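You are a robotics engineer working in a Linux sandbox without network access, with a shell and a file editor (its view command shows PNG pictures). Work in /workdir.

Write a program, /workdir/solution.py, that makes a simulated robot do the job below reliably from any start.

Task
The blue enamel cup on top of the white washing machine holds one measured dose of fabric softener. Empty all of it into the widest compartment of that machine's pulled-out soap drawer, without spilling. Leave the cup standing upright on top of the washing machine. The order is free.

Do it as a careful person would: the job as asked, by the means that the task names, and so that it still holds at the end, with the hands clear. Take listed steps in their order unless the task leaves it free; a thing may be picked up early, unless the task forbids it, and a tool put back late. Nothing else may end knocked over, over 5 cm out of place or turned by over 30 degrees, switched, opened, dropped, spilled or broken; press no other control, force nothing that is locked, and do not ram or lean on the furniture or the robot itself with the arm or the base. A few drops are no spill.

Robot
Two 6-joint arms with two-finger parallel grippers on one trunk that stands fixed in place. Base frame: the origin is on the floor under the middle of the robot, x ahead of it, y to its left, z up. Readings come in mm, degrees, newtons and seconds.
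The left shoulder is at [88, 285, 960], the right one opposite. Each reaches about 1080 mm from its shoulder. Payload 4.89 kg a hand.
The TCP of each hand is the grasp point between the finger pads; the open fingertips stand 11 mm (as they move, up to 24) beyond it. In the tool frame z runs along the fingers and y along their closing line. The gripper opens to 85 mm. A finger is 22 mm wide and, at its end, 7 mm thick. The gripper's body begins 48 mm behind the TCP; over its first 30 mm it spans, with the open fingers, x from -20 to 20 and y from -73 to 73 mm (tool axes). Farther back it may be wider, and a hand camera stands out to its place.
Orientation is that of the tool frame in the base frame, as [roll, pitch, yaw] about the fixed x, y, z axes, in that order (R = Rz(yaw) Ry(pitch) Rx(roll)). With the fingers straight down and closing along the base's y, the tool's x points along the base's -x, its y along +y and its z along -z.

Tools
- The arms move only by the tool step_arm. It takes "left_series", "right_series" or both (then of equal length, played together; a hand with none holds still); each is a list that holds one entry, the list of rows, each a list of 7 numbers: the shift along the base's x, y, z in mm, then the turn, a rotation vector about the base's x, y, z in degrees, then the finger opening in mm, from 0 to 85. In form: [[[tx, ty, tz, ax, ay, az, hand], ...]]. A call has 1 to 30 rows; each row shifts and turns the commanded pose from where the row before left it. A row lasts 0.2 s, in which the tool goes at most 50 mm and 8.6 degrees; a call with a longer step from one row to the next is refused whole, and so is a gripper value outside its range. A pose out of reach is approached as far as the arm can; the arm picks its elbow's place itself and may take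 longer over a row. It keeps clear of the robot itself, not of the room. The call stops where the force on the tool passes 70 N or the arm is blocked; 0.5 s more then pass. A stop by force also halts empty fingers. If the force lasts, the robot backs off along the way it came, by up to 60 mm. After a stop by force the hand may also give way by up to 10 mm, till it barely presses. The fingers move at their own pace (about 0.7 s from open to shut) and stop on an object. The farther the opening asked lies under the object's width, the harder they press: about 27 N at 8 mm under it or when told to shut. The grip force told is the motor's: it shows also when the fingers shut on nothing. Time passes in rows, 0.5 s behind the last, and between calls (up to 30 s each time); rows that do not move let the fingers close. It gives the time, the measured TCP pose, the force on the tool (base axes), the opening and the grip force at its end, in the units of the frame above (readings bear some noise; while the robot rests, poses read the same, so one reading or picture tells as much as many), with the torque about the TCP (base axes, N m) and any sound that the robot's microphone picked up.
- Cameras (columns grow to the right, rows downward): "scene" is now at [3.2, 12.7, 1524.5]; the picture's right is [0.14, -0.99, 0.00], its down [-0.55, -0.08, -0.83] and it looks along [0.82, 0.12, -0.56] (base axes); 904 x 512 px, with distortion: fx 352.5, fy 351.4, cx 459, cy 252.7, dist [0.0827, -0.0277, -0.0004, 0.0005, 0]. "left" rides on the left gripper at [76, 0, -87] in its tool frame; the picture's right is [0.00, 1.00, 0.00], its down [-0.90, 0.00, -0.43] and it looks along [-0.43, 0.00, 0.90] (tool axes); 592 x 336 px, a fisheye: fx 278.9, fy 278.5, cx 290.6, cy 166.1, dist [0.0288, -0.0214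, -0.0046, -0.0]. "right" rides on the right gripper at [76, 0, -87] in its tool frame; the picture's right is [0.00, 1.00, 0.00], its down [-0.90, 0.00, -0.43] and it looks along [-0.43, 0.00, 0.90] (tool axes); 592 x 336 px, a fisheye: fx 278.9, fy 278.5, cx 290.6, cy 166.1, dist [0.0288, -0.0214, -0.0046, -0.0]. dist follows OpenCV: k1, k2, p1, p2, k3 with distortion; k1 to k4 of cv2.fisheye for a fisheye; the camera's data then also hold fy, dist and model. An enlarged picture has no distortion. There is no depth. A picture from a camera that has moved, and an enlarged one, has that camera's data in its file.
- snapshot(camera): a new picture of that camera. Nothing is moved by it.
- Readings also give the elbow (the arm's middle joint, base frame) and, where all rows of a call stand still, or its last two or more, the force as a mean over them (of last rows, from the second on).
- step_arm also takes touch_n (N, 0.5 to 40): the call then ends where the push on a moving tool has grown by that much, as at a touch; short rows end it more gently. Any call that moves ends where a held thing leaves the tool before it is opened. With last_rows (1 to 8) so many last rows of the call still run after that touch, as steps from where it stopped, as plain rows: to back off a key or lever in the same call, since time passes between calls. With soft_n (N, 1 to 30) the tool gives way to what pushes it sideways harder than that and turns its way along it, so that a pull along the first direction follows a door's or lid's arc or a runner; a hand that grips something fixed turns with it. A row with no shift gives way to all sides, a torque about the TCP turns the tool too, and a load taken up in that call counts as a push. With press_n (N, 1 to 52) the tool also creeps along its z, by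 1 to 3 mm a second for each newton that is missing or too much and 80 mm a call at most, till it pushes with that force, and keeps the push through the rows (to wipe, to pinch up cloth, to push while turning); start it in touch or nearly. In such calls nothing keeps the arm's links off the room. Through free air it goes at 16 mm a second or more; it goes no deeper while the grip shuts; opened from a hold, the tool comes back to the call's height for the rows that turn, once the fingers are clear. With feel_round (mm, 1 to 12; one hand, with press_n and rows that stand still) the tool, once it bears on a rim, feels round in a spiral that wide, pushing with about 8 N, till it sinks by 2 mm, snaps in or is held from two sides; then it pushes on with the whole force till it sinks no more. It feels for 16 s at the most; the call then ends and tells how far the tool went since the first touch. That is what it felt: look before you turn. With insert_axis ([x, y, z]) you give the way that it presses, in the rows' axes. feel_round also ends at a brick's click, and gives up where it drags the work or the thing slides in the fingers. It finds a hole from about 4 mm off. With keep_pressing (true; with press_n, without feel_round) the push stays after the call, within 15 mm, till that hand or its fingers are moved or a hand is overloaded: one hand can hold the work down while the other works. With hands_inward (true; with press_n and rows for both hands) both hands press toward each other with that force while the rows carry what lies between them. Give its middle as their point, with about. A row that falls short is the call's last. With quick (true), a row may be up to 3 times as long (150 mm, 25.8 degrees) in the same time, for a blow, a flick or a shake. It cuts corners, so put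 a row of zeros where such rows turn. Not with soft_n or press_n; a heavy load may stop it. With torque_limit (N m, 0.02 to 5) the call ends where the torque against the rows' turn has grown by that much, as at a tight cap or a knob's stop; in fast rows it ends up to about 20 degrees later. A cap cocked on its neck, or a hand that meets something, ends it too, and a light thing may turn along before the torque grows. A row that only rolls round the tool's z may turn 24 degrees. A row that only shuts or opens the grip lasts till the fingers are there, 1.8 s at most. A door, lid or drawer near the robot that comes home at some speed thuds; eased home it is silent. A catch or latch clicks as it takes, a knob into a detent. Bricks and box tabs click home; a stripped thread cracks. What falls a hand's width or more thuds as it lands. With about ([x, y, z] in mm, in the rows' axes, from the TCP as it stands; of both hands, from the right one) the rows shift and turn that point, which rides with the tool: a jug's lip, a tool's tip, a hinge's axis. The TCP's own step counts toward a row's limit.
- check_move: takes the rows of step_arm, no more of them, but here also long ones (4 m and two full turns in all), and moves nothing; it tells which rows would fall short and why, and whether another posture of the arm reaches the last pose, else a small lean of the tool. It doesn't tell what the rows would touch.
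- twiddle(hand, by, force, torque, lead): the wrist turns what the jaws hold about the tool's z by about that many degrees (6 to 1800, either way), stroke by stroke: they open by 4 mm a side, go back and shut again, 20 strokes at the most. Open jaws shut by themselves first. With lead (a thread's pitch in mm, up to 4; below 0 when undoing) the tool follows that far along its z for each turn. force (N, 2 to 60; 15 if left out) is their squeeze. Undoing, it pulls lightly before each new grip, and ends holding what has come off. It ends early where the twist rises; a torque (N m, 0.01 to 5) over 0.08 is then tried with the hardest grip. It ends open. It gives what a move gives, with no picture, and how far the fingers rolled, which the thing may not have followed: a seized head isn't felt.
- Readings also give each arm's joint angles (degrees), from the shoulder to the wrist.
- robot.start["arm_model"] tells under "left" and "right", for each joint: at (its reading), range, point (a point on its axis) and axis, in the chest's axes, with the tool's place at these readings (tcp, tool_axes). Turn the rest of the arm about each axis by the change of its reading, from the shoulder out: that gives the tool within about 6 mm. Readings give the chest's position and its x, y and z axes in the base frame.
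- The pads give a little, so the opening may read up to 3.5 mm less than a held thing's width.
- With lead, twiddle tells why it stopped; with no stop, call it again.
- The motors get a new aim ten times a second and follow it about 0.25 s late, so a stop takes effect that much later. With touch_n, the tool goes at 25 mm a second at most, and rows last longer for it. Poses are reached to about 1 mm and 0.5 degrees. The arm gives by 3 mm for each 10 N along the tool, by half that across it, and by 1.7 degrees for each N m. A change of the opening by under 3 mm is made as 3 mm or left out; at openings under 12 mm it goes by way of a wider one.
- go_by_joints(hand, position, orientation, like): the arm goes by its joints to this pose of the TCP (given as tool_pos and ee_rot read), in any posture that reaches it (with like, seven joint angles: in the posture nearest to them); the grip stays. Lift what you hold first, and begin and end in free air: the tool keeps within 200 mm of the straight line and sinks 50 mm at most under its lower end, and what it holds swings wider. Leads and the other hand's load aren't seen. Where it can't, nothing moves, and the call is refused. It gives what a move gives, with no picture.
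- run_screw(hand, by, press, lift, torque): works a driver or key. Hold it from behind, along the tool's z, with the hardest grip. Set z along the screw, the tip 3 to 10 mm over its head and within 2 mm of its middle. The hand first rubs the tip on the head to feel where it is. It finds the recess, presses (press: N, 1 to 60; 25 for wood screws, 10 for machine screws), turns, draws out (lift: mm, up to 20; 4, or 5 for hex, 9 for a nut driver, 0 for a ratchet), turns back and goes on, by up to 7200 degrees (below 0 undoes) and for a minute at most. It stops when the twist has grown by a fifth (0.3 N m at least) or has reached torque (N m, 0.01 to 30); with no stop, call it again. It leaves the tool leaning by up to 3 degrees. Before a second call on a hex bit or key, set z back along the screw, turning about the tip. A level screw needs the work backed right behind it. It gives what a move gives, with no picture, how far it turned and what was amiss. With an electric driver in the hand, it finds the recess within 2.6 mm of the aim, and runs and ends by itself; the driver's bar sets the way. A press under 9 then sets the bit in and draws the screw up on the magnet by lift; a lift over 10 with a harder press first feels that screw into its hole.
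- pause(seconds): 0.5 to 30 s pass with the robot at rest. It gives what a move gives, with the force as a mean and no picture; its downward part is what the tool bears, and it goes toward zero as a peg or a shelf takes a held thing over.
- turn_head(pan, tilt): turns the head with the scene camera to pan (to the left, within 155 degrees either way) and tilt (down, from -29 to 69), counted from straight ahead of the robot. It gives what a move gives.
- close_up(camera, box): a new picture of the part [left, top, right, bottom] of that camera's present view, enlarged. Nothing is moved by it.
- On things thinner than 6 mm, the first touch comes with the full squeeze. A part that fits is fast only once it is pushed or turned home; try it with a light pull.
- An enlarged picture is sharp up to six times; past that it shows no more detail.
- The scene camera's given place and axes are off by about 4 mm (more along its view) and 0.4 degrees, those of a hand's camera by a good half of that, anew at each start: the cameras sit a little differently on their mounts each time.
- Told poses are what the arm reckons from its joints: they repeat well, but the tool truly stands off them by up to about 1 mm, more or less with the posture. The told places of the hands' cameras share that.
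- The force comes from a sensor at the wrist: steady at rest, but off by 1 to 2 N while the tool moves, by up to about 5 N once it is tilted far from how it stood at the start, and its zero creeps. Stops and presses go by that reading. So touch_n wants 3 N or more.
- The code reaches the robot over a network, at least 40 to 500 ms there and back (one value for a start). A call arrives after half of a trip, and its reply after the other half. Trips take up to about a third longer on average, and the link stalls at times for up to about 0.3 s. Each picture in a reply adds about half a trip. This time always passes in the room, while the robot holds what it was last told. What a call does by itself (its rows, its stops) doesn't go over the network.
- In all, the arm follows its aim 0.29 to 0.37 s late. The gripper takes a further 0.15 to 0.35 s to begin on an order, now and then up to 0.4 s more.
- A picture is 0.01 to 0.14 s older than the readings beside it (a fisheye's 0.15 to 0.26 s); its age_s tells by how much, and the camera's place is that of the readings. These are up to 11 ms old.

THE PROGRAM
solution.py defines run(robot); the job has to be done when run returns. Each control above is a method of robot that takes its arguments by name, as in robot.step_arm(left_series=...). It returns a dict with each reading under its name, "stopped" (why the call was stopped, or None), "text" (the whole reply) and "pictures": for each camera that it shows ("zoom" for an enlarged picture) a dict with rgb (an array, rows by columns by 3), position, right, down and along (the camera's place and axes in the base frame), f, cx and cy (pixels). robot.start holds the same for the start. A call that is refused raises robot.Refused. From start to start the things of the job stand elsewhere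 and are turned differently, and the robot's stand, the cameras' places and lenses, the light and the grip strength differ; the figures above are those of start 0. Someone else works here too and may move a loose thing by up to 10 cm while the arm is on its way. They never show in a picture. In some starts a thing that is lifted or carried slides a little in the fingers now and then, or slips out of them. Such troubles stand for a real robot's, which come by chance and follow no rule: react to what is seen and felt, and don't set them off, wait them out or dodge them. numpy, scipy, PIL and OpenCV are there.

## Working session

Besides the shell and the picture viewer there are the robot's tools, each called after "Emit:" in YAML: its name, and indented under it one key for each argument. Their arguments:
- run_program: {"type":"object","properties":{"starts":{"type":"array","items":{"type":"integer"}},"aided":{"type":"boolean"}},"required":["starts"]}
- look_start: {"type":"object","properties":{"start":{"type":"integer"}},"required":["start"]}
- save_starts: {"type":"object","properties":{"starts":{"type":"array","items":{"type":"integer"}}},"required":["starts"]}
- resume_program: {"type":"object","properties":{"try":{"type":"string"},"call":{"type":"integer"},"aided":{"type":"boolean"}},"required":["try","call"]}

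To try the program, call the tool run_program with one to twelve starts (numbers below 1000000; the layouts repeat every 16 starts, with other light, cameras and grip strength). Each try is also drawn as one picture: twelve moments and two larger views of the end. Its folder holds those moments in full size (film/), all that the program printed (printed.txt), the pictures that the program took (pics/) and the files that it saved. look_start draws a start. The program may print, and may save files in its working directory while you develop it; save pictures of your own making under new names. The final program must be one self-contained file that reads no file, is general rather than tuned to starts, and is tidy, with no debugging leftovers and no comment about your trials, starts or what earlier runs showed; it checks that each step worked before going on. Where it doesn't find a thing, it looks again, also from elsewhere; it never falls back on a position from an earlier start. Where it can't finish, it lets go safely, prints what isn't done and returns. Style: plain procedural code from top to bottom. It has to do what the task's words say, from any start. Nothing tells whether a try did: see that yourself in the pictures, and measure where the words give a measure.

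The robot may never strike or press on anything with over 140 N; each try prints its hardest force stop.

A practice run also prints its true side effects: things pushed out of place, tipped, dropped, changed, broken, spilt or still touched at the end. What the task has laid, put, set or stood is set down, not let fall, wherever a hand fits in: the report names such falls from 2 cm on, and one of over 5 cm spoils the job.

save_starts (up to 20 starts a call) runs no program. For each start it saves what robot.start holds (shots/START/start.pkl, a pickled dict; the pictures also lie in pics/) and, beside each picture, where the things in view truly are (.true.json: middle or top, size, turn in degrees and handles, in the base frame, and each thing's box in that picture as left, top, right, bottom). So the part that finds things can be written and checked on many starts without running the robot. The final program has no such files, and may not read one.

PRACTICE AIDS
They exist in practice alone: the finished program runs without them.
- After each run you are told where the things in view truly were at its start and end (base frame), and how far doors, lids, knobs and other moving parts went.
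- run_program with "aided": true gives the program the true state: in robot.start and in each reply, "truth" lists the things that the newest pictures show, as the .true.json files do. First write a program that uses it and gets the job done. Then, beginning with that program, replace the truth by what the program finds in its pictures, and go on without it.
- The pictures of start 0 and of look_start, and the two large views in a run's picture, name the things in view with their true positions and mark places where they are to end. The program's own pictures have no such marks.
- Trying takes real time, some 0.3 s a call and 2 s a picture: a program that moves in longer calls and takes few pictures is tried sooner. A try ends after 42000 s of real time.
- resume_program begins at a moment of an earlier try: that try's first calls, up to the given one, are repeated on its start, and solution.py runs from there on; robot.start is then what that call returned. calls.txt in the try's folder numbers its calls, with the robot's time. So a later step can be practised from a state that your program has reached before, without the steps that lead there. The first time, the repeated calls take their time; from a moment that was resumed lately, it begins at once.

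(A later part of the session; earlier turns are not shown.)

```bash
cd /workdir; cat > solution.py <<'EOF'
import numpy as np, json, pickle
from scipy.spatial.transform import Rotation as Rot
def things(r): 
    return {t['name']:t for t in r['truth']} if isinstance(r['truth'],list) else r['truth']
def run(robot):
    s=robot.start
    print(s['truth'])
    r=robot.close_up(camera='scene',box=[300,110,380,190])
    print(r['text']); print({k:v for k,v in r['pictures']['zoom'].items() if k!='rgb'}, r['pictures']['zoom']['rgb'].shape)
    r=robot.close_up(camera='scene',box=[310,160,460,300])
    print({k:v for k,v in r['pictures']['zoom'].items() if k!='rgb'}, r['pictures']['zoom']['rgb'].shape)
    p=np.array(s['right_tool_pos'])
    tgt=np.array([700,30,1030.])
    d=(tgt-p)/10
    try:
        print(robot.check_move(right_series=[[list(tgt-p)+[0,0,0,85]]])['text'])
    except Exception as e: print('ERR',e)
    r=robot.step_arm(right_series=[[list(d)+[0,0,0,85]]*10])
    print(r['text']); print(r.keys(), r['pictures'].keys())
    r=robot.snapshot(camera='right')
    r=robot.close_up(camera='right',box=[150,30,450,330])
    print({k:v for k,v in r['pictures']['zoom'].items() if k!='rgb'}, r['pictures']['zoom']['rgb'].shape)
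    r=robot.step_arm(right_series=[[[12,7,3,0,0,0,85]]*10])
    print(r['text'])
    r=robot.snapshot(camera='right')
    r=robot.close_up(camera='right',box=[200,60,400,260])
    print(robot.pause(seconds=1)['text'])
EOF
```

```text
(no output)
```

Emit:
run_program:
  starts: [2]
  aided: true

```text
start 2: the program ran to its end; ended at 8 s after 10 calls; force stops 0; side effects: none; picture: runs/002_start2/film.png
truly, at the start (base frame, mm): enamel cup middle [837.0, 115.0, 890.0], turned 90.0 degrees; washing machine soap drawer middle [666.0, 37.0, 770.0], slid to 200.0 (shut 0.0, open 200.0); washing machine top top [1078.0, 187.0, 850.0], turned -45.0 degrees; tumble dryer power button middle [526.0, 314.0, 760.0], slid to -0.0 (shut 0.0, open 2.0); tumble dryer start button middle [600.0, 239.0, 760.0], slid to -0.0 (shut 0.0, open 2.0); tumble dryer program dial middle [411.0, 418.0, 776.0], turned to 0.0 degrees (shut 0.0, open 315.0)
truly, at the end (base frame, mm): enamel cup middle [837.0, 115.0, 890.0], turned 90.0 degrees; washing machine soap drawer middle [666.0, 37.0, 770.0], slid to 200.0 (shut 0.0, open 200.0); washing machine top top [1078.0, 187.0, 850.0], turned -45.0 degrees; washing machine program dial middle [870.0, -14.0, 776.0], turned to 0.0 degrees (shut 0.0, open 315.0); softener bottle middle [1030.0, 235.0, 975.0], turned -45.0 degrees; tumble dryer start button middle [600.0, 239.0, 760.0], slid to -0.0 (shut 0.0, open 2.0); tumble dryer power button middle [526.0, 314.0, 760.0], slid to -0.0 (shut 0.0, open 2.0); tumble dryer program dial middle [411.0, 418.0, 776.0], turned to 0.0 degrees (shut 0.0, open 315.0)
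truly, parts that move: washing machine soap drawer slides from 0 (shut) to 200 (open) mm: 200 at the start, 200 to 200 on the way, 200 at the end; tumble dryer power button slides from 0 (shut) to 2 (open) mm: -0 at the start, -0 to -0 on the way, -0 at the end; tumble dryer start button slides from 0 (shut) to 2 (open) mm: -0 at the start, -0 to -0 on the way, -0 at the end; tumble dryer program dial turns from 0 (shut) to 315 (open) degrees: 0 at the start, 0 to 0 on the way, 0 at the end; washing machine program dial turns from 0 (shut) to 315 (open) degrees: 0 at the start, 0 to 0 on the way, 0 at the end; washing machine power button slides from 0 (shut) to 2 (open) mm: -0 at the start, -0 to -0 on the way, -0 at the end
, 0.2, 960.1]
chest axes: [[1.0, 0.0001, 0.0], [-0.0001, 1.0, 0.0], [0.0, 0.0, 1.0]]
head pan, tilt: [-11.8, 52.9]
dict_keys(['stopped', 'text', 't', 'left_tool_pos', 'left_ee_rot', 'left_force', 'left_wrist_torque', 'left_opening', 'left_grip_force', 'left_joint angles', 'left_elbow', 'right_tool_pos', 'right_ee_rot', 'right_force', 'right_wrist_torque', 'right_opening', 'right_grip_force', 'right_joint angles', 'right_elbow', "right joints allow a turn about the tool's z of", 'chest position', 'chest axes', 'head pan, tilt', 'truth', 'pictures']) dict_keys([])
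{'position': array([ 624.7,   30.2, 1116.9]), 'right': array([-1.e-03,  1.e+00,  5.e-04]), 'down': array([9.033e-01, 7.000e-04, 4.290e-01]), 'along': array([ 0.429 ,  0.001 , -0.9033]), 'f': 433.4, 'cx': 272.4, 'cy': 261.4, 'age_s': 0.255} (592, 592, 3)
t: 5.8
left_tool_pos: [497.5, 258.6, 1178.9]
left_ee_rot: [-180.0, 0.0, -180.0]
left_force: [0.4, 0.3, 0.4]
left_wrist_torque: [-0.04, 0.06, -0.01]
left_opening: 85.2
left_grip_force: 0.1
left_joint angles: [3.6, -5.9, 0.0, 90.3, 84.4, 90.0, 3.6]
left_elbow: [16.0, 415.9, 1383.0]
right_tool_pos: [767.0, 69.0, 1046.2]
right_ee_rot: [179.9, 0.2, 180.0]
right_force: [-0.1, 0.3, 0.0]
right_wrist_torque: [-0.05, -0.02, 0.0]
right_opening: 85.2
right_grip_force: 0.1
right_joint angles: [25.7, 65.6, 0.0, 1.6, 67.4, 90.0, 25.7]
right_elbow: [405.9, -246.1, 1135.9]
right hand out of reach, approached as far as the arm can: row 6 (row 6: joint 3 at its end (1 is at the shoulder); short by 7.0 mm and 0.0 degrees)
right joints allow a turn about the tool's z of: [150.0, -200.0]
chest position: [0.3, 0.2, 960.1]
chest axes: [[1.0, 0.0, -0.0001], [0.0, 1.0, 0.0], [0.0001, 0.0, 1.0]]
head pan, tilt: [-11.8, 52.9]
t: 7.9
left_tool_pos: [497.5, 258.5, 1178.9]
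left_ee_rot: [-180.0, 0.0, -180.0]
left_force: [0.2, 0.5, 0.6]
left_mean force: [0.18, 0.47, 0.34]
left_wrist_torque: [-0.07, 0.03, 0.0]
left_opening: 85.2
left_grip_force: 0.1
left_joint angles: [3.6, -5.9, 0.0, 90.3, 84.4, 90.0, 3.6]
left_elbow: [16.0, 415.9, 1383.0]
right_tool_pos: [767.0, 69.0, 1046.1]
right_ee_rot: [179.9, 0.2, 180.0]
right_force: [-0.2, 0.2, -0.2]
right_mean force: [-0.35, 0.32, -0.11]
right_wrist_torque: [-0.03, -0.02, 0.0]
right_opening: 85.2
right_grip_force: 0.0
right_joint angles: [25.7, 65.5, 0.0, 1.8, 67.5, 90.0, 25.7]
right_elbow: [405.1, -246.0, 1136.0]
chest position: [0.2, 0.2, 960.1]
chest axes: [[1.0, 0.0, 0.0], [0.0, 1.0, 0.0], [0.0, 0.0, 1.0]]
head pan, tilt: [-11.8, 52.9]
```

```bash
cd /workdir; ls -R runs/002_start2; cat runs/002_start2/calls.txt; head -c 5000 runs/002_start2/printed.txt
```

```text
runs/002_start2:
calls.txt
film
film.png
pics
printed.txt
solution.py

runs/002_start2/film:
00_0s.png
01_0s.png
02_0s.png
03_6s.png
04_6s.png
05_6s.png
06_6s.png
07_6s.png
08_6s.png
09_8s.png
10_8s.png
11_8s.png

runs/002_start2/pics:
000_left.json
000_left.png
000_right.json
000_right.png
000_scene.json
000_scene.png
001_zoom.json
001_zoom.png
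002_zoom.json
002_zoom.png
005_right.json
005_right.png
006_zoom.json
006_zoom.png
009_right.json
009_right.png
010_zoom.json
010_zoom.png
1 0.1 s close_up
2 0.4 s close_up
3 0.6 s check_move
4 3.4 s step_arm
5 3.5 s snapshot
6 3.8 s close_up
7 5.8 s step_arm
8 5.9 s snapshot
9 6.2 s close_up
10 7.9 s pause
[{'name': 'enamel cup', 'centre': [837.0, 115.0, 890.0], 'size': [119.0, 80.0, 80.0], 'yaw': 90.0, 'tilt': 0, 'foot_top_z': [850.0, 930.0], 'handles': [[838.0, 167.0, 896.0]]}, {'name': 'washing machine soap drawer', 'centre': [666.0, 37.0, 770.0], 'handles': [[588.0, -34.0, 751.0]], 'moves': 'slides', 'axis': [-0.71, -0.71, 0.0], 'now': 200.0, 'shut_open': [0.0, 200.0]}, {'name': 'washing machine top', 'top': [1078.0, 187.0, 850.0], 'size': [580.0, 530.0], 'yaw': -45.0}, {'name': 'tumble dryer power button', 'centre': [526.0, 314.0, 760.0], 'handles': [[525.0, 313.0, 760.0]], 'moves': 'slides', 'axis': [0.71, 0.71, 0.0], 'now': -0.0, 'shut_open': [0.0, 2.0]}, {'name': 'tumble dryer start button', 'centre': [600.0, 239.0, 760.0], 'handles': [[599.0, 238.0, 760.0]], 'moves': 'slides', 'axis': [0.71, 0.71, 0.0], 'now': -0.0, 'shut_open': [0.0, 2.0]}, {'name': 'tumble dryer program dial', 'centre': [411.0, 418.0, 776.0], 'handles': [[409.0, 416.0, 776.0]], 'moves': 'turns', 'axis': [0.71, 0.71, 0.0], 'pivot': [418.0, 425.0, 776.0], 'now': 0.0, 'shut_open': [0.0, 315.0]}]
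6.48 times; it has an f, cx and cy of its own
{'position': array([ -12.6,  -15.3, 1497.3]), 'right': array([-0.2046, -0.9789,  0.    ]), 'down': array([-0.7808,  0.1632, -0.6031]), 'along': array([ 0.5903, -0.1234, -0.7977]), 'f': 2401.0, 'cx': 1211.5, 'cy': 914.0, 'age_s': 0.053} (513, 904, 3)
{'position': array([ -12.6,  -15.3, 1497.3]), 'right': array([-0.2046, -0.9789,  0.    ]), 'down': array([-0.7808,  0.1632, -0.6031]), 'along': array([ 0.5903, -0.1234, -0.7977]), 'f': 1358.7, 'cx': 719.9, 'cy': 339.1, 'age_s': 0.024} (513, 904, 3)
every row is in reach
t: 3.4
left_tool_pos: [497.4, 258.4, 1179.0]
left_ee_rot: [-180.0, 0.0, -180.0]
left_force: [0.5, 0.1, 0.2]
left_wrist_torque: [0.01, 0.07, 0.01]
left_opening: 85.2
left_grip_force: 0.1
left_joint angles: [3.6, -5.9, 0.0, 90.3, 84.4, 90.0, 3.6]
left_elbow: [16.0, 415.9, 1383.0]
right_tool_pos: [700.7, 30.9, 1029.5]
right_ee_rot: [-179.9, -0.1, 180.0]
right_force: [-0.4, 0.2, -0.2]
right_wrist_torque: [-0.05, -0.06, -0.01]
right_opening: 85.2
right_grip_force: 0.1
right_joint angles: [25.3, 41.3, 0.0, 49.8, 90.9, 90.0, 25.3]
right_elbow: [311.0, -294.0, 1279.1]
right joints allow a turn about the tool's z of: [150.0, -200.0]
chest position: [0.2, 0.2, 960.1]
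chest axes: [[1.0, 0.0001, 0.0], [-0.0001, 1.0, 0.0], [0.0, 0.0, 1.0]]
head pan, tilt: [-11.8, 52.9]
dict_keys(['stopped', 'text', 't', 'left_tool_pos', 'left_ee_rot', 'left_force', 'left_wrist_torque', 'left_opening', 'left_grip_force', 'left_joint angles', 'left_elbow', 'right_tool_pos', 'right_ee_rot', 'right_force', 'right_wrist_torque', 'right_opening', 'right_grip_force', 'right_joint angles', 'right_elbow', "right joints allow a turn about the tool's z of", 'chest position', 'chest axes', 'head pan, tilt', 'truth', 'pictures']) dict_keys([])
{'position': array([ 624.7,   30.2, 1116.9]), 'right': array([-1.e-03,  1.e+00,  5.e-04]), 'down': array([9.033e-01, 7.000e-04, 4.290e-01]), 'along': array([ 0.429 ,  0.001 , -0.9033]), 'f': 433.4, 'cx': 272.4, 'cy': 261.4, 'age_s': 0.255} (592, 592, 3)
t: 5.8
left_tool_pos: [497.5, 258.6, 1178.9]
left_ee_rot: [-180.0, 0.0, -180.0]
left_force: [0.4, 0.3, 0.4]
left_wrist_torque: [-0.04, 0.06, -0.01]
left_opening: 85.2
left_grip_force: 0.1
left_joint angles: [3.6, -5.9, 0.0, 90.3, 84.4, 90.0, 3.6]
left_elbow: [16.0, 415.9, 1383.0]
right_tool_pos: [767.0, 69.0, 1046.2]
right_ee_rot: [179.9, 0.2, 180.0]
right_force: [-0.1, 0.3, 0.0]
right_wrist_torque: [-0.05, -0.02, 0.0]
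right_opening: 85.2
right_grip_force: 0.1
right_joint angles: [25.7, 65.6, 0.0, 1.6, 67.4, 90.0, 25.7]
right_elbow: [405.9, -246.1, 1135.9]
right hand out of reach, approached as far as the arm can: row 6 (row 6: joint 3 at its end (1 is at the shoulder); short by 7.0 mm and 0.0 degrees)
right joints allow a turn about the tool's z of: [150.0, -200.0]
chest position: [0.3, 0.2, 960.1]
chest axes: [[1.0, 0.0, -0.0001], [0.0, 1.0, 0.0], [0.0001, 0.0, 1.0]]
head pan, tilt: [-11.8, 52.9]
t: 7.9
left_tool_pos: [497.5, 258.5, 1178.9]
left_ee_rot: [-180.0, 0.0, -180.0]
left_force: [0.2, 0.5, 0.6]
left_mean force: [0.18, 0.47, 0.34]
left_wrist_torque: [-0.07, 0.03, 0.0]
left_opening: 85.2
left_grip_force: 0.1
left_joint angles: [3.6, -5.9, 0.0, 90.3, 84.4, 90.0, 3.6]
left_elbow: [16.0, 415.9, 1383.0]
right_tool_pos: [767.0, 69.0, 1046.1]
right_ee_rot: [179.9, 0.2, 180.0]
right_force: [-0.2, 0.2, -0.2]
right_mean force: [-0.35, 0.32, -0.11]
right_wrist_torque: [-0.03, -0.02, 0.0]
right_opening: 85.2
right_grip_force: 0.0
right_joint angles: [25.7, 65.5, 0.0, 1.8, 67.5, 90.0, 25.7]
right_elbow: [405.1, -246.0, 1136.0]
chest position: [0.2, 0.2, 960.1]
chest axes: [[1.0, 0.0, 0.0], [0.0, 1.0, 0.0], [0.0, 0.0, 1.0]]
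head pan, tilt: [-11.8, 52.9]
```

View /workdir/runs/002_start2/pics/001_zoom.png

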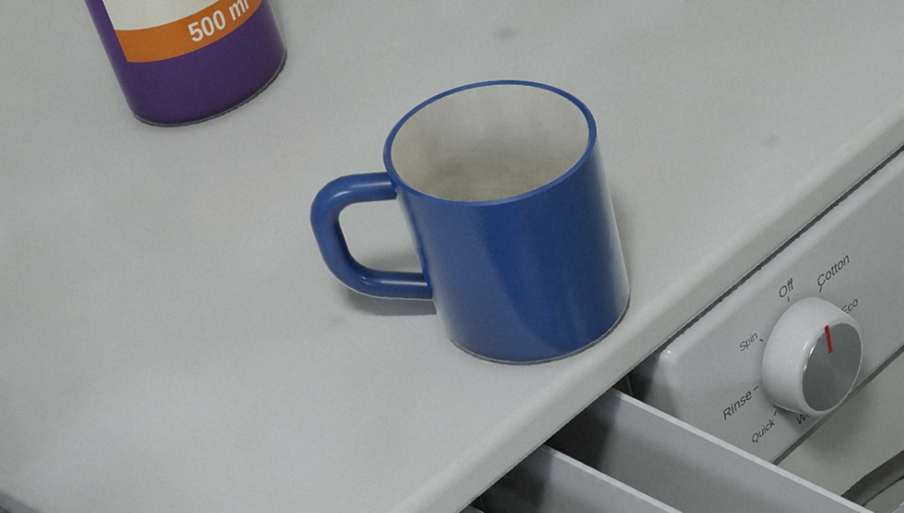

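View /workdir/runs/002_start2/pics/002_zoom.png

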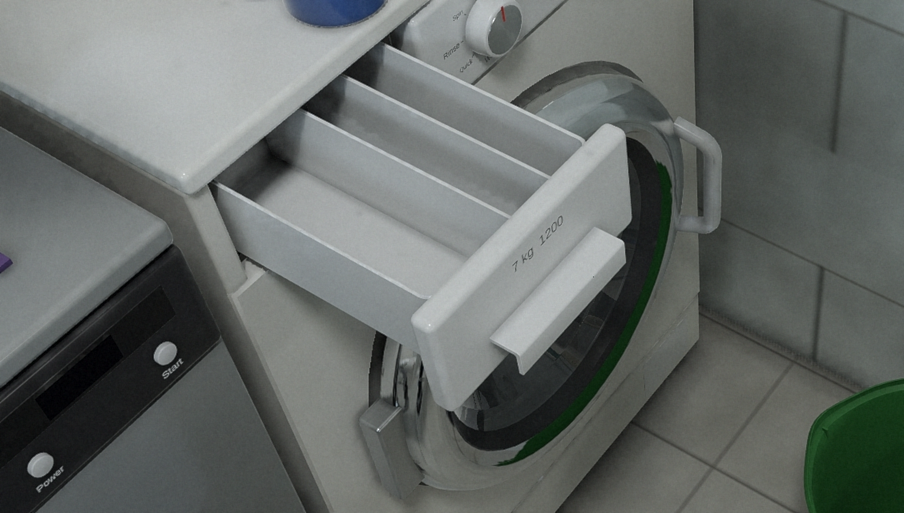

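View /workdir/runs/002_start2/pics/006_zoom.png

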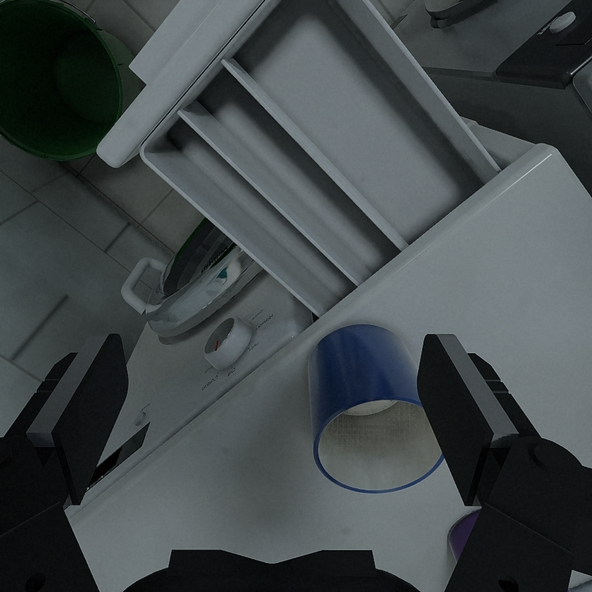

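View /workdir/runs/002_start2/pics/009_right.png

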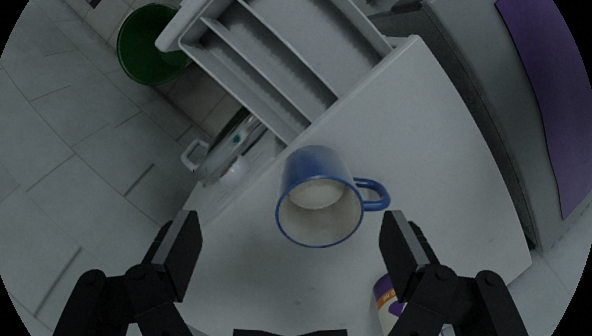

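View /workdir/runs/002_start2/film.png

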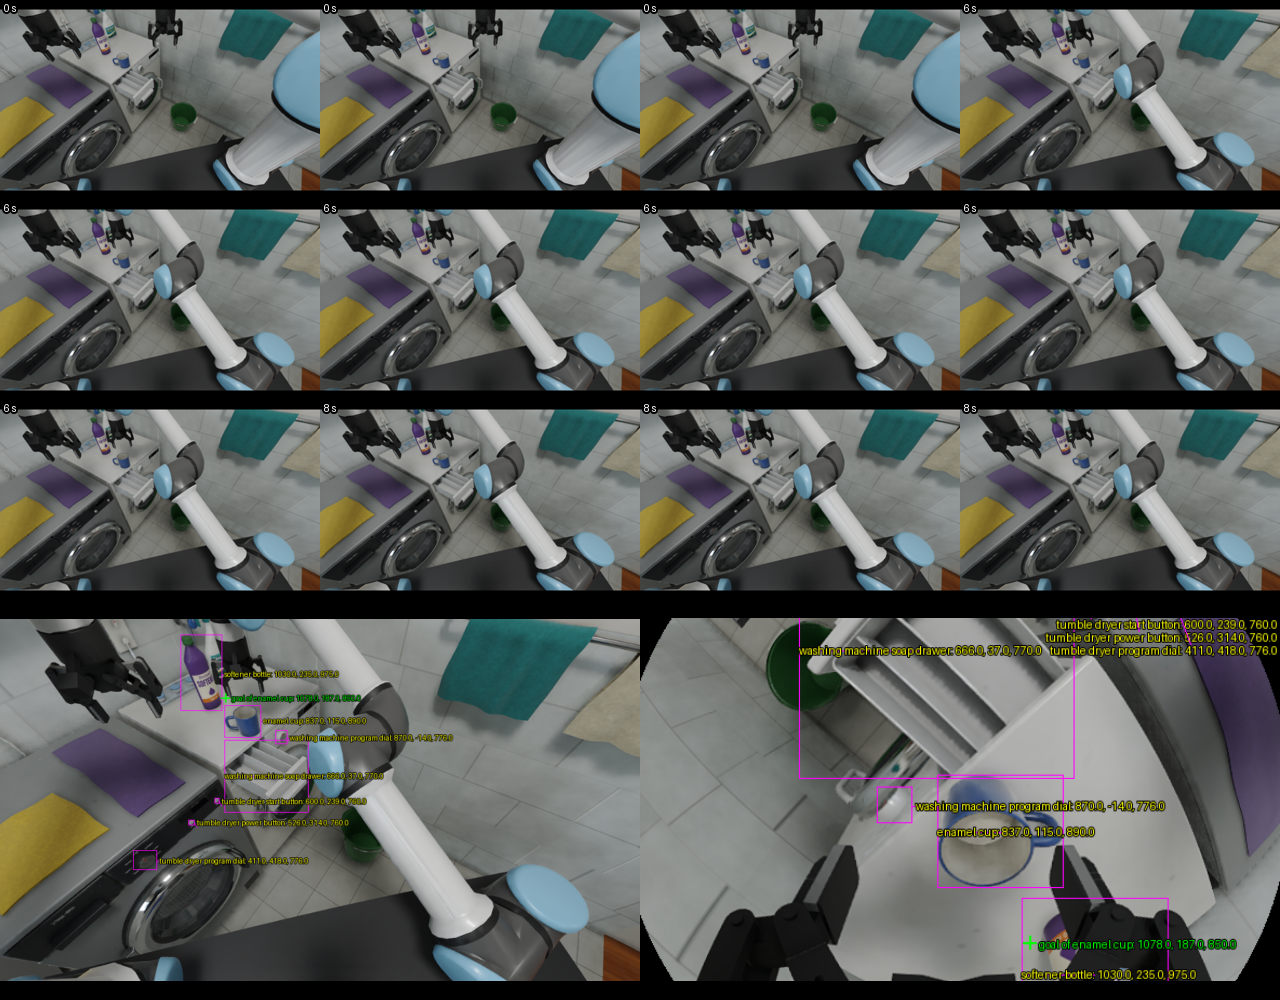

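```bash
cd /workdir; mkdir -p dev; cat > dev/cam.py <<'EOF'
import numpy as np, cv2, json
from PIL import Image
def load(path):
    p=json.load(open(path.replace('.png','.json')))
    p={k:(np.array(v,float) if isinstance(v,list) else v) for k,v in p.items()}
    p['rgb']=np.array(Image.open(path).convert('RGB'))
    return p
def project(p,X):
    X=np.asarray(X,float); d=X-p['position']
    x,y,z=d@p['right'],d@p['down'],d@p['along']
    m=p.get('model')
    if m=='fisheye':
        r=np.hypot(x,y)+1e-9; t=np.arctan2(r,z); k=p['dist']
        td=t*(1+k[0]*t**2+k[1]*t**4+k[2]*t**6+k[3]*t**8); a,b=x/r*td,y/r*td
    else:
        a,b=x/z,y/z
        if m=='radial':
            k=p['dist']; r2=a*a+b*b; g=1+k[0]*r2+k[1]*r2**2+k[4]*r2**3
            a,b=a*g+2*k[2]*a*b+k[3]*(r2+2*a*a), b*g+k[2]*(r2+2*b*b)+2*k[3]*a*b
    return np.stack([p['cx']+p['f']*a,p['cy']+p.get('fy',p['f'])*b],-1)
def rays(p,uv):
    uv=np.asarray(uv,float).reshape(-1,2)
    K=np.array([[p['f'],0,p['cx']],[0,p.get('fy',p['f']),p['cy']],[0,0,1]])
    m=p.get('model')
    if m=='fisheye': n=cv2.fisheye.undistortPoints(uv[:,None],K,np.array(p['dist']))[:,0]
    elif m=='radial': n=cv2.undistortPoints(uv[:,None],K,np.array(p['dist']))[:,0]
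    else: n=(uv-[p['cx'],p['cy']])/p['f']
    d=n[:,:1]*p['right']+n[:,1:]*p['down']+p['along']
    return d/np.linalg.norm(d,axis=1)[:,None]
def onplane(p,uv,z):
    d=rays(p,uv); return p['position']+d*((z-p['position'][2])/d[:,2])[:,None]
def tri(ps,uvs):
    A=np.zeros((3,3));b=np.zeros(3);R=[]
    for p,uv in zip(ps,uvs):
        d=rays(p,uv)[0];M=np.eye(3)-np.outer(d,d);A+=M;b+=M@p['position'];R.append((M,p['position']))
    X=np.linalg.solve(A,b); return X,[np.linalg.norm(M@(X-o)) for M,o in R]
EOF
cat > dev/m1.py <<'EOF'
from cam import *
np.set_printoptions(precision=1,suppress=True)
R='../runs/002_start2/pics/'
a=load(R+'002_zoom.png');b=load(R+'006_zoom.png');c=load(R+'001_zoom.png')
top=np.array([1078,187,0.]);u=np.array([1,-1,0])/2**.5;v=np.array([1,1,0])/2**.5
def M(X): d=X-top; return np.array([d@u,d@v,d[2]])
for n,pa,pb in [('div1 front',(510,215),(224,60)),('div2 front',(549,177),(180,107)),('right wall front',(586,140),(143,148)),('top corner',(190,188),(545,146)),('panel top right',(612,127),(103,158))]:
    X,e=tri([a,b],[pa,pb]);print(n,X,M(X),np.array(e))
for z in (790,795,800,805):
    print(z)
    for n,pb in [('left wall',(497,170)),('left wall',(365,0)),('div1',(407,246)),('div1',(224,60)),('div2',(362,284)),('div2',(180,107)),('rw',(320,312)),('rw',(143,148))]:
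        print('  ',n,M(onplane(b,pb,z)[0]))
print('drawer centre',M(np.array([666,37,770.])),M(np.array([588,-34,751.])),'bottle',M(np.array([1030,235,975.])))
print('rim',onplane(c,[(384,160),(597,122),(505,80),(470,206)],930))
print('rim b',onplane(b,[(313,452),(378,493),(380,400),(445,450)],930))
# handle in plane x=837
d=rays(c,[(310,220),(338,222),(360,174),(360,200),(400,273),(400,298),(395,174),(395,199),(325,185),(345,205),(345,275),(355,258)])
P=c['position']+d*((837-c['position'][0])/d[:,0])[:,None];print(P)
EOF
cd dev; python3 m1.py
```

```text
div1 front [627.5  -2.  811.3] [-184.9 -452.2  811.3] [1.4 1.4]
div2 front [656.  -32.5 812.5] [-143.2 -453.6  812.5] [1.5 1.5]
right wall front [683.  -61.4 815. ] [-103.7 -454.9  815. ] [3. 3.]
top corner [676.6 204.4 833.1] [-296.1 -271.5  833.1] [1.3 1.3]
panel top right [687.4 -84.  821.5] [ -84.6 -467.8  821.5] [0.4 0.4]
790
   left wall [-275.1 -255.3  790. ]
   left wall [-275.4 -411.9  790. ]
   div1 [-188.3 -253.2  790. ]
   div1 [-184.4 -452.7  790. ]
   div2 [-139.3 -252.   790. ]
   div2 [-139.7 -454.4  790. ]
   rw [ -94.9 -256.6  790. ]
   rw [ -98.  -455.3  790. ]
795
   left wall [-274.1 -258.   795. ]
   left wall [-274.4 -412.2  795. ]
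   div1 [-188.6 -255.9  795. ]
   div1 [-184.8 -452.4  795. ]
   div2 [-140.4 -254.7  795. ]
   div2 [-140.7 -454.   795. ]
   rw [ -96.7 -259.3  795. ]
   rw [ -99.7 -454.9  795. ]
800
   left wall [-273.1 -260.7  800. ]
   left wall [-273.3 -412.5  800. ]
   div1 [-188.9 -258.6  800. ]
   div1 [-185.2 -452.1  800. ]
   div2 [-141.4 -257.5  800. ]
   div2 [-141.8 -453.7  800. ]
   rw [ -98.4 -261.9  800. ]
   rw [-101.4 -454.5  800. ]
805
   left wall [-272.1 -263.3  805. ]
   left wall [-272.3 -412.8  805. ]
   div1 [-189.2 -261.4  805. ]
   div1 [-185.6 -451.7  805. ]
   div2 [-142.5 -260.2  805. ]
   div2 [-142.9 -453.3  805. ]
   rw [-100.2 -264.6  805. ]
   rw [-103.1 -454.2  805. ]
drawer centre [-185.3 -397.4  770. ] [-190.2 -502.8  751. ] bottle [-67.9   0.  975. ]
rim [[832.3 136.5 930. ]
 [840.3  54.1 930. ]
 [876.4  88.8 930. ]
 [796.2 104.4 930. ]]
rim b [[840.8  55.  930. ]
 [877.5  98.2 930. ]
 [799.8  91.1 930. ]
 [839.1 134.4 930. ]]
[[837.  172.1 904.1]
 [837.  162.  901.6]
 [837.  147.8 922. ]
 [837.  151.  910.3]
 [837.  145.1 874. ]
 [837.  148.3 861.9]
 [837.  134.9 920.1]
 [837.  137.9 908.8]
 [837.  162.1 919. ]
 [837.  157.2 908.9]
 [837.  166.4 876.4]
 [837.  160.3 883.9]]
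```

Emit:
save_starts:
  starts: [16,17,18,19,20,21,22,23,24,25,26,27,28,29,30,31]

```text
shots/16: start.pkl, pics/000_scene.true.json, pics/000_right.true.json, pics/000_left.true.json
shots/17: start.pkl, pics/000_scene.true.json, pics/000_right.true.json, pics/000_left.true.json
shots/18: start.pkl, pics/000_scene.true.json, pics/000_right.true.json, pics/000_left.true.json
shots/19: start.pkl, pics/000_scene.true.json, pics/000_right.true.json, pics/000_left.true.json
shots/20: start.pkl, pics/000_scene.true.json, pics/000_right.true.json, pics/000_left.true.json
shots/21: start.pkl, pics/000_scene.true.json, pics/000_right.true.json, pics/000_left.true.json
shots/22: start.pkl, pics/000_scene.true.json, pics/000_right.true.json, pics/000_left.true.json
shots/23: start.pkl, pics/000_scene.true.json, pics/000_right.true.json, pics/000_left.true.json
shots/24: start.pkl, pics/000_scene.true.json, pics/000_right.true.json, pics/000_left.true.json
shots/25: start.pkl, pics/000_scene.true.json, pics/000_right.true.json, pics/000_left.true.json
shots/26: start.pkl, pics/000_scene.true.json, pics/000_right.true.json, pics/000_left.true.json
shots/27: start.pkl, pics/000_scene.true.json, pics/000_right.true.json, pics/000_left.true.json
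shots/28: start.pkl, pics/000_scene.true.json, pics/000_right.true.json, pics/000_left.true.json
shots/29: start.pkl, pics/000_scene.true.json, pics/000_right.true.json, pics/000_left.true.json
shots/30: start.pkl, pics/000_scene.true.json, pics/000_right.true.json, pics/000_left.true.json
shots/31: start.pkl, pics/000_scene.true.json, pics/000_right.true.json, pics/000_left.true.json
```

```bash
cd /workdir; cat > dev/truth.py <<'EOF'
import pickle,json,glob,numpy as np
def truth(i):
    T={}
    for f in glob.glob(f'/workdir/shots/{i}/pics/*.true.json'):
        for t in json.load(open(f))['things']: T[t['name']]=t
    return T
def start(i): return pickle.load(open(f'/workdir/shots/{i}/start.pkl','rb'))
def cupaxis(c):
    y=np.radians(c['yaw']); return np.array(c['centre'][:2])-19.5*np.array([np.cos(y),np.sin(y)])
EOF
cd dev; python3 -c "
from truth import *
from cam import *
np.set_printoptions(precision=0,suppress=True)
u=np.array([1,-1])/2**.5;v=np.array([1,1])/2**.5
for i in range(32):
    T=truth(i);c=T['enamel cup'];w=np.array(T['washing machine top']['top'][:2]);a=cupaxis(c)
    p=start(i)['pictures']['scene']
    hsv=cv2.cvtColor(p['rgb'],cv2.COLOR_RGB2HSV)
    m=((hsv[...,0]>125)&(hsv[...,0]<150)&(hsv[...,1]>90)).astype(np.uint8)
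    ys,xs=np.nonzero(m);P=onplane(p,np.c_[xs,ys],850)[:,:2]-w
    P=np.c_[P@u,P@v];P=P[(abs(P)<280).all(1)]
    d=np.linalg.norm(P-[-1000,-1000],axis=1);b=P[np.argsort(d)[:15]].mean(0)+[20,24]
    print(i,a,c['yaw'],'mach',np.array([(a-w)@u,(a-w)@v]),'dL %.0f dR %.0f'%(np.linalg.norm(a-[60,420]),np.linalg.norm(a-[60,-420])),w,'bottle',b,'dist %.0f'%np.linalg.norm(b-[(a-w)@u,(a-w)@v]))
"
```

```text
0 [1061.  315.] -125.0 mach [-202.   78.] dL 1007 dR 1242 [1149.  117.] bottle [66. 62.] dist 269
1 [987. 222.] -166.0 mach [-139.  -41.] dL 948 dR 1127 [1114.  152.] bottle [-34.  19.] dist 121
2 [837.  96.] 90.0 mach [-106. -235.] dL 842 dR 932 [1078.  187.] bottle [-70.  19.] dist 256
3 [860. 145.] -168.0 mach [-124. -184.] dL 846 dR 979 [1078.  187.] bottle [ 42. -63.] dist 205
4 [924. 169.] 31.0 mach [-196. -172.] dL 900 dR 1046 [1184.  152.] bottle [-30.  35.] dist 265
5 [803. 222.] -22.0 mach [-219. -170.] dL 769 dR 982 [1078.  187.] bottle [87. 65.] dist 386
6 [984. 190.] -56.0 mach [-119.  -65.] dL 952 dR 1107 [1114.  152.] bottle [ 54. -22.] dist 178
7 [1017.  261.] 101.0 mach [-195.  -41.] dL 970 dR 1174 [1184.  152.] bottle [ 48. 111.] dist 287
8 [850. 185.] -146.0 mach [-160. -163.] dL 824 dR 995 [1078.  187.] bottle [ 51. -63.] dist 233
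9 [867. 109.] 171.0 mach [-144. -205.] dL 865 dR 965 [1114.  152.] bottle [-29.  20.] dist 253
10 [1005.  -34.] 149.0 mach [  54. -209.] dL 1048 dR 1021 [1114.  152.] bottle [-7. 17.] dist 234
11 [887. 308.] -37.0 mach [-220. -100.] dL 835 dR 1102 [1114.  223.] bottle [48. 46.] dist 305
12 [1027.   72.] 97.0 mach [  -4. -118.] dL 1028 dR 1085 [1114.  152.] bottle [50. 78.] dist 203
13 [974. -17.] 26.0 mach [  21. -218.] dL 1013 dR 1000 [1114.  152.] bottle [ 10. 137.] dist 355
14 [1031.  278.] -6.0 mach [-148.   30.] dL 981 dR 1196 [1114.  152.] bottle [ 9. 21.] dist 157
15 [941.  99.] 177.0 mach [ -34. -159.] dL 938 dR 1023 [1078.  187.] bottle [ 43. 106.] dist 276
16 [1061.  315.] -125.0 mach [-202.   78.] dL 1007 dR 1242 [1149.  117.] bottle [68. 87.] dist 270
17 [987. 221.] -167.0 mach [-139.  -41.] dL 948 dR 1127 [1114.  152.] bottle [-32.  26.] dist 126
18 [837.  96.] 90.0 mach [-105. -236.] dL 842 dR 932 [1078.  188.] bottle [-57.  24.] dist 264
19 [860. 145.] -167.0 mach [-124. -184.] dL 846 dR 980 [1078.  188.] bottle [ 44. -49.] dist 215
20 [924. 169.] 32.0 mach [-195. -172.] dL 900 dR 1046 [1184.  152.] bottle [-25.  26.] dist 261
21 [803. 222.] -22.0 mach [-219. -170.] dL 769 dR 982 [1078.  187.] bottle [ 71. 113.] dist 405
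22 [984. 190.] -56.0 mach [-119.  -65.] dL 952 dR 1107 [1114.  152.] bottle [ 54. -51.] dist 173
23 [1017.  261.] 101.0 mach [-195.  -41.] dL 970 dR 1174 [1184.  152.] bottle [ 49. 109.] dist 287
24 [850. 185.] -146.0 mach [-160. -163.] dL 824 dR 995 [1078.  187.] bottle [ 55. -44.] dist 245
25 [867. 109.] 171.0 mach [-144. -205.] dL 865 dR 965 [1114.  152.] bottle [-41.  33.] dist 259
26 [1005.  -34.] 149.0 mach [  54. -209.] dL 1048 dR 1021 [1114.  152.] bottle [ 2. 29.] dist 243
27 [887. 308.] -37.0 mach [-220. -100.] dL 835 dR 1102 [1114.  223.] bottle [40. 46.] dist 299
28 [1027.   72.] 97.0 mach [  -4. -118.] dL 1028 dR 1085 [1114.  152.] bottle [55. 88.] dist 215
29 [974. -17.] 26.0 mach [  21. -218.] dL 1013 dR 1000 [1114.  152.] bottle [ 57. 114.] dist 333
30 [1031.  278.] -6.0 mach [-148.   30.] dL 981 dR 1196 [1114.  152.] bottle [4. 2.] dist 155
31 [941.  99.] 177.0 mach [ -34. -159.] dL 938 dR 1023 [1078.  187.] bottle [ 58. 131.] dist 304
```

```bash
cd /workdir; ls . dev runs; cat > dev/kin.py <<'EOF'
import numpy as np
from scipy.spatial.transform import Rotation as Rot
Z=np.array([0,0,1.])
def fk(model,q,chest):
    R=np.eye(3);t=np.zeros(3)
    for i in range(7):
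        ax=np.array(model['axis'][i]);p=np.array(model['point'][i])
        if not ax.any(): continue
        r=Rot.from_rotvec(ax/np.linalg.norm(ax)*np.radians(q[i]-model['at'][i])).as_matrix()
        t=t+R@(p-r@p);R=R@r
    return R@np.array(model['tcp'])+t+chest, R@np.array(model['tool_axes']).T
def ik(side,P,R,flip=1):
    """side +1 left, -1 right. P (...,3), R (...,3,3) -> q (...,6), points"""
    S=np.array([60,420*side,960.])
    x,z=R[...,0],R[...,2]
    W=P-242*z; d=W-S; rho=np.hypot(d[...,0],d[...,1])
    az=np.arctan2(d[...,1],d[...,0])+side*np.arcsin(np.clip(134/rho,-1,1))
    f=np.stack([np.cos(az),np.sin(az),0*az],-1);L=np.cross(Z,f);n=-side*L
    a=np.cross(z,L)*flip; s5=np.linalg.norm(a,axis=-1); a=a/s5[...,None]
    W2=W-100*a
    r=((W2-S)*f).sum(-1);h=W2[...,2]-S[2];D=np.hypot(r,h)
    q3=np.arccos(np.clip((D*D-425**2-392**2)/(2*425*392),-1,1))
    q2=np.arctan2(r,h)-np.arctan2(392*np.sin(q3),425+392*np.cos(q3))
    q4=q2+q3+np.pi/2-np.arctan2((a*f).sum(-1),a[...,2])
    q4=(q4+np.radians(76))%(2*np.pi)-np.radians(76)
    q5=flip*np.arctan2(s5,(z*n).sum(-1))
    q6=side*np.arctan2((np.cross(x,-a)*z).sum(-1),(x*-a).sum(-1))
    E=S+425*(np.sin(q2)[...,None]*f+np.cos(q2)[...,None]*Z)
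    return np.degrees(np.stack([-side*az,q2,q3,q4,q5,q6],-1)),D,dict(S=S,E=E,W2=W2,W=W,n=n,a=a)
if __name__=='__main__':
    from truth import *
    np.set_printoptions(precision=2,suppress=True)
    s=start(0)
    rng=np.random.default_rng(0)
    for name,side in (('left',1),('right',-1)):
        for k in range(5):
            flip=1 if k<3 else -1
            q=np.array([rng.uniform(-40,40),rng.uniform(0,50),0,rng.uniform(20,100),rng.uniform(-50,200),flip*rng.uniform(30,150),rng.uniform(-170,170)])
            P,R=fk(s['arm_model'][name],q,np.array(s['chest position']))
            print(name,np.delete(q,2),ik(side,P,R,flip)[0]-np.delete(q,2))
EOF
cd dev; python3 kin.py
```

```text
.:
dev
pics
runs
shots
solution.py
start0

dev:
cam.py
m1.py
truth.py

runs:
002_start2
left [ 10.96  13.49  23.28 -45.87 127.59 140.34] [ 0.04 -0.    0.03  0.02 -0.05  0.  ]
left [   8.53   36.47   63.49  183.77  127.9  -169.07] [ 0.02  0.01 -0.02 -0.02  0.02 -0.  ]
left [ 28.59   1.68  78.37  -6.09 133.58  14.1 ] [ 0.03  0.02 -0.01  0.   -0.03 -0.  ]
left [ -16.02   21.13   22.27  -18.93 -110.47   50.04] [ 0.03 -0.    0.02  0.02 -0.03 -0.02]
left [   9.23   19.18   99.78  195.21 -112.27   51.16] [ 0.03  0.   -0.   -0.    0.02 -0.01]
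right [ 15.08  19.45  30.81 130.37  93.04 -64.52] [-0.02 -0.    0.01  0.01 -0.02 -0.01]
right [ -1.13  44.47  94.72  39.45  98.58 -60.56] [-0.02 -0.01  0.02  0.01  0.01  0.  ]
right [  7.54  16.9   51.33 172.57  57.26  41.88] [-0.01  0.   -0.01  0.   -0.02  0.  ]
right [ -33.28   41.63   82.97    9.84 -135.18 -150.09] [-0.03  0.01 -0.02 -0.    0.02 -0.02]
right [ -13.11    7.51   56.03  149.08  -57.68 -152.31] [-0.03 -0.02  0.02 -0.   -0.03 -0.  ]
```

```bash
cd /workdir; cat > solution.py <<'EOF'
import numpy as np, json, pickle
from scipy.spatial.transform import Rotation as Rot
def run(robot):
    s=robot.start
    cam=s['pictures']['scene']['position']
    P=np.array([520,-60,1130.])
    d=P+[0,0,60]-cam; d/=np.linalg.norm(d)
    side=np.cross(d,[0,0,1]);side/=np.linalg.norm(side)
    z=np.cross(d,side)
    for x in (side,-d,d):
        R=np.c_[x,np.cross(z,x),z]
        try:
            r=robot.go_by_joints(hand='right',position=list(P),orientation=list(Rot.from_matrix(R).as_euler('xyz',degrees=True)))
        except robot.Refused as e:
            print(e);continue
        print(r['right_tool_pos'],r['right_ee_rot'],r['right_joint angles'])
        p=robot.snapshot(camera='scene')['pictures']['scene']
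        c=P-70*z-p['position']
        u=p['cx']+p['f']*(c@p['right'])/(c@p['along']);v=p['cy']+p['f']*(c@p['down'])/(c@p['along'])
        robot.close_up(camera='scene',box=[int(u-120),max(0,int(v-75)),int(u+120),int(v+75)])
EOF
```

```text
(no output)
```

Emit:
run_program:
  starts: [3]

```text
start 3: the program ran to its end; ended at 13 s after 9 calls; force stops 0; side effects: none; picture: runs/004_start3/film.png
truly, at the start (base frame, mm): enamel cup middle [841.0, 141.0, 890.0], turned -168.0 degrees; washing machine soap drawer middle [666.0, 37.0, 770.0], slid to 200.0 (shut 0.0, open 200.0); washing machine top top [1078.0, 187.0, 850.0], turned -45.0 degrees; tumble dryer program dial middle [411.0, 418.0, 776.0], turned to 0.0 degrees (shut 0.0, open 315.0); tumble dryer power button middle [526.0, 314.0, 760.0], slid to -0.0 (shut 0.0, open 2.0); face cloth middle [476.0, 658.0, 853.0], its own corners [[293.0, 644.0, 853.0], [482.0, 480.0, 853.0], [649.0, 669.0, 853.0], [461.0, 833.0, 853.0]], 100% lying open; wool scarf middle [730.0, 518.0, 853.0], its own corners [[507.0, 418.0, 853.0], [617.0, 304.0, 853.0], [947.0, 620.0, 853.0], [837.0, 735.0, 853.0]], 100% lying open; tumble dryer start button middle [600.0, 239.0, 760.0], slid to -0.0 (shut 0.0, open 2.0); tumble dryer water tank middle [339.0, 606.0, 768.0], slid to 0.0 (shut 0.0, open 200.0)
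truly, at the end (base frame, mm): enamel cup middle [841.0, 141.0, 890.0], turned -168.0 degrees; washing machine soap drawer middle [666.0, 37.0, 770.0], slid to 200.0 (shut 0.0, open 200.0); washing machine top top [1078.0, 187.0, 850.0], turned -45.0 degrees; tumble dryer program dial middle [411.0, 418.0, 776.0], turned to 0.0 degrees (shut 0.0, open 315.0); tumble dryer power button middle [526.0, 314.0, 760.0], slid to -0.0 (shut 0.0, open 2.0); face cloth middle [476.0, 658.0, 853.0], its own corners [[293.0, 644.0, 853.0], [482.0, 480.0, 853.0], [649.0, 669.0, 853.0], [461.0, 833.0, 853.0]], 100% lying open; wool scarf middle [730.0, 518.0, 853.0], its own corners [[507.0, 418.0, 853.0], [617.0, 304.0, 853.0], [947.0, 620.0, 853.0], [837.0, 735.0, 853.0]], 100% lying open; tumble dryer start button middle [600.0, 239.0, 760.0], slid to -0.0 (shut 0.0, open 2.0); tumble dryer water tank middle [339.0, 606.0, 768.0], slid to 0.0 (shut 0.0, open 200.0)
truly, parts that move: washing machine soap drawer slides from 0 (shut) to 200 (open) mm: 200 at the start, 200 to 200 on the way, 200 at the end; tumble dryer program dial turns from 0 (shut) to 315 (open) degrees: 0 at the start, 0 to 0 on the way, 0 at the end; tumble dryer power button slides from 0 (shut) to 2 (open) mm: -0 at the start, -0 to -0 on the way, -0 at the end; tumble dryer start button slides from 0 (shut) to 2 (open) mm: -0 at the start, -0 to -0 on the way, -0 at the end; tumble dryer water tank slides from 0 (shut) to 200 (open) mm: 0 at the start, 0 to 0 on the way, 0 at the end
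[520.4, -60.3, 1129.8] [148.3, -0.1, -95.7] [19.3, 26.9, 0.0, 56.5, 54.1, 77.3, -68.3]
[520.3, -60.2, 1130.0] [179.8, -31.4, 174.3] [19.3, 26.6, 0.0, 56.8, 54.5, 77.1, 21.7]
[520.4, -60.2, 1130.0] [179.8, 31.9, -5.9] [19.3, 27.0, 0.0, 56.3, 53.8, 77.2, -158.3]
```

```bash
cd /workdir/dev; ls ../runs/004_start3/pics; cat > g1.py <<'EOF'
from cam import *
from scipy.spatial.transform import Rotation as Rot
P=np.array([520.4,-60.2,1130])
out=[]
for f,e,ax in (('003',[148.3,-0.1,-95.7],0),('006',[179.8,-31.4,174.3],1)):
    p=load(f'../runs/004_start3/pics/{f}_zoom.png');R=Rot.from_euler('xyz',e,degrees=True).as_matrix()
    zs,xs=np.meshgrid(np.arange(-200,40,1/3),np.arange(-120,120,1/3),indexing='ij')
    X=P+zs[...,None]*R[:,2]+xs[...,None]*R[:,ax]
    uv=project(p,X).astype(np.float32)
    im=cv2.remap(p['rgb'],uv[...,0],uv[...,1],cv2.INTER_LINEAR)
    im=(255*(im/255)**.5).astype(np.uint8)
    for k in range(0,720,60):
        im[k,::4]=(255,0,0);im[::4,k]=(255,0,0)
        cv2.putText(im,str(k//3-200),(0,k+12),0,.4,(255,255,0));cv2.putText(im,str(k//3-120),(k,715),0,.4,(255,255,0))
    out.append(im)
Image.fromarray(np.hstack(out)).save('../pics/grip.png')
EOF
python3 g1.py
```

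```text
000_left.json
000_left.png
000_right.json
000_right.png
000_scene.json
000_scene.png
002_scene.json
002_scene.png
003_zoom.json
003_zoom.png
005_scene.json
005_scene.png
006_zoom.json
006_zoom.png
009_scene.json
009_scene.png
010_zoom.json
010_zoom.png
```

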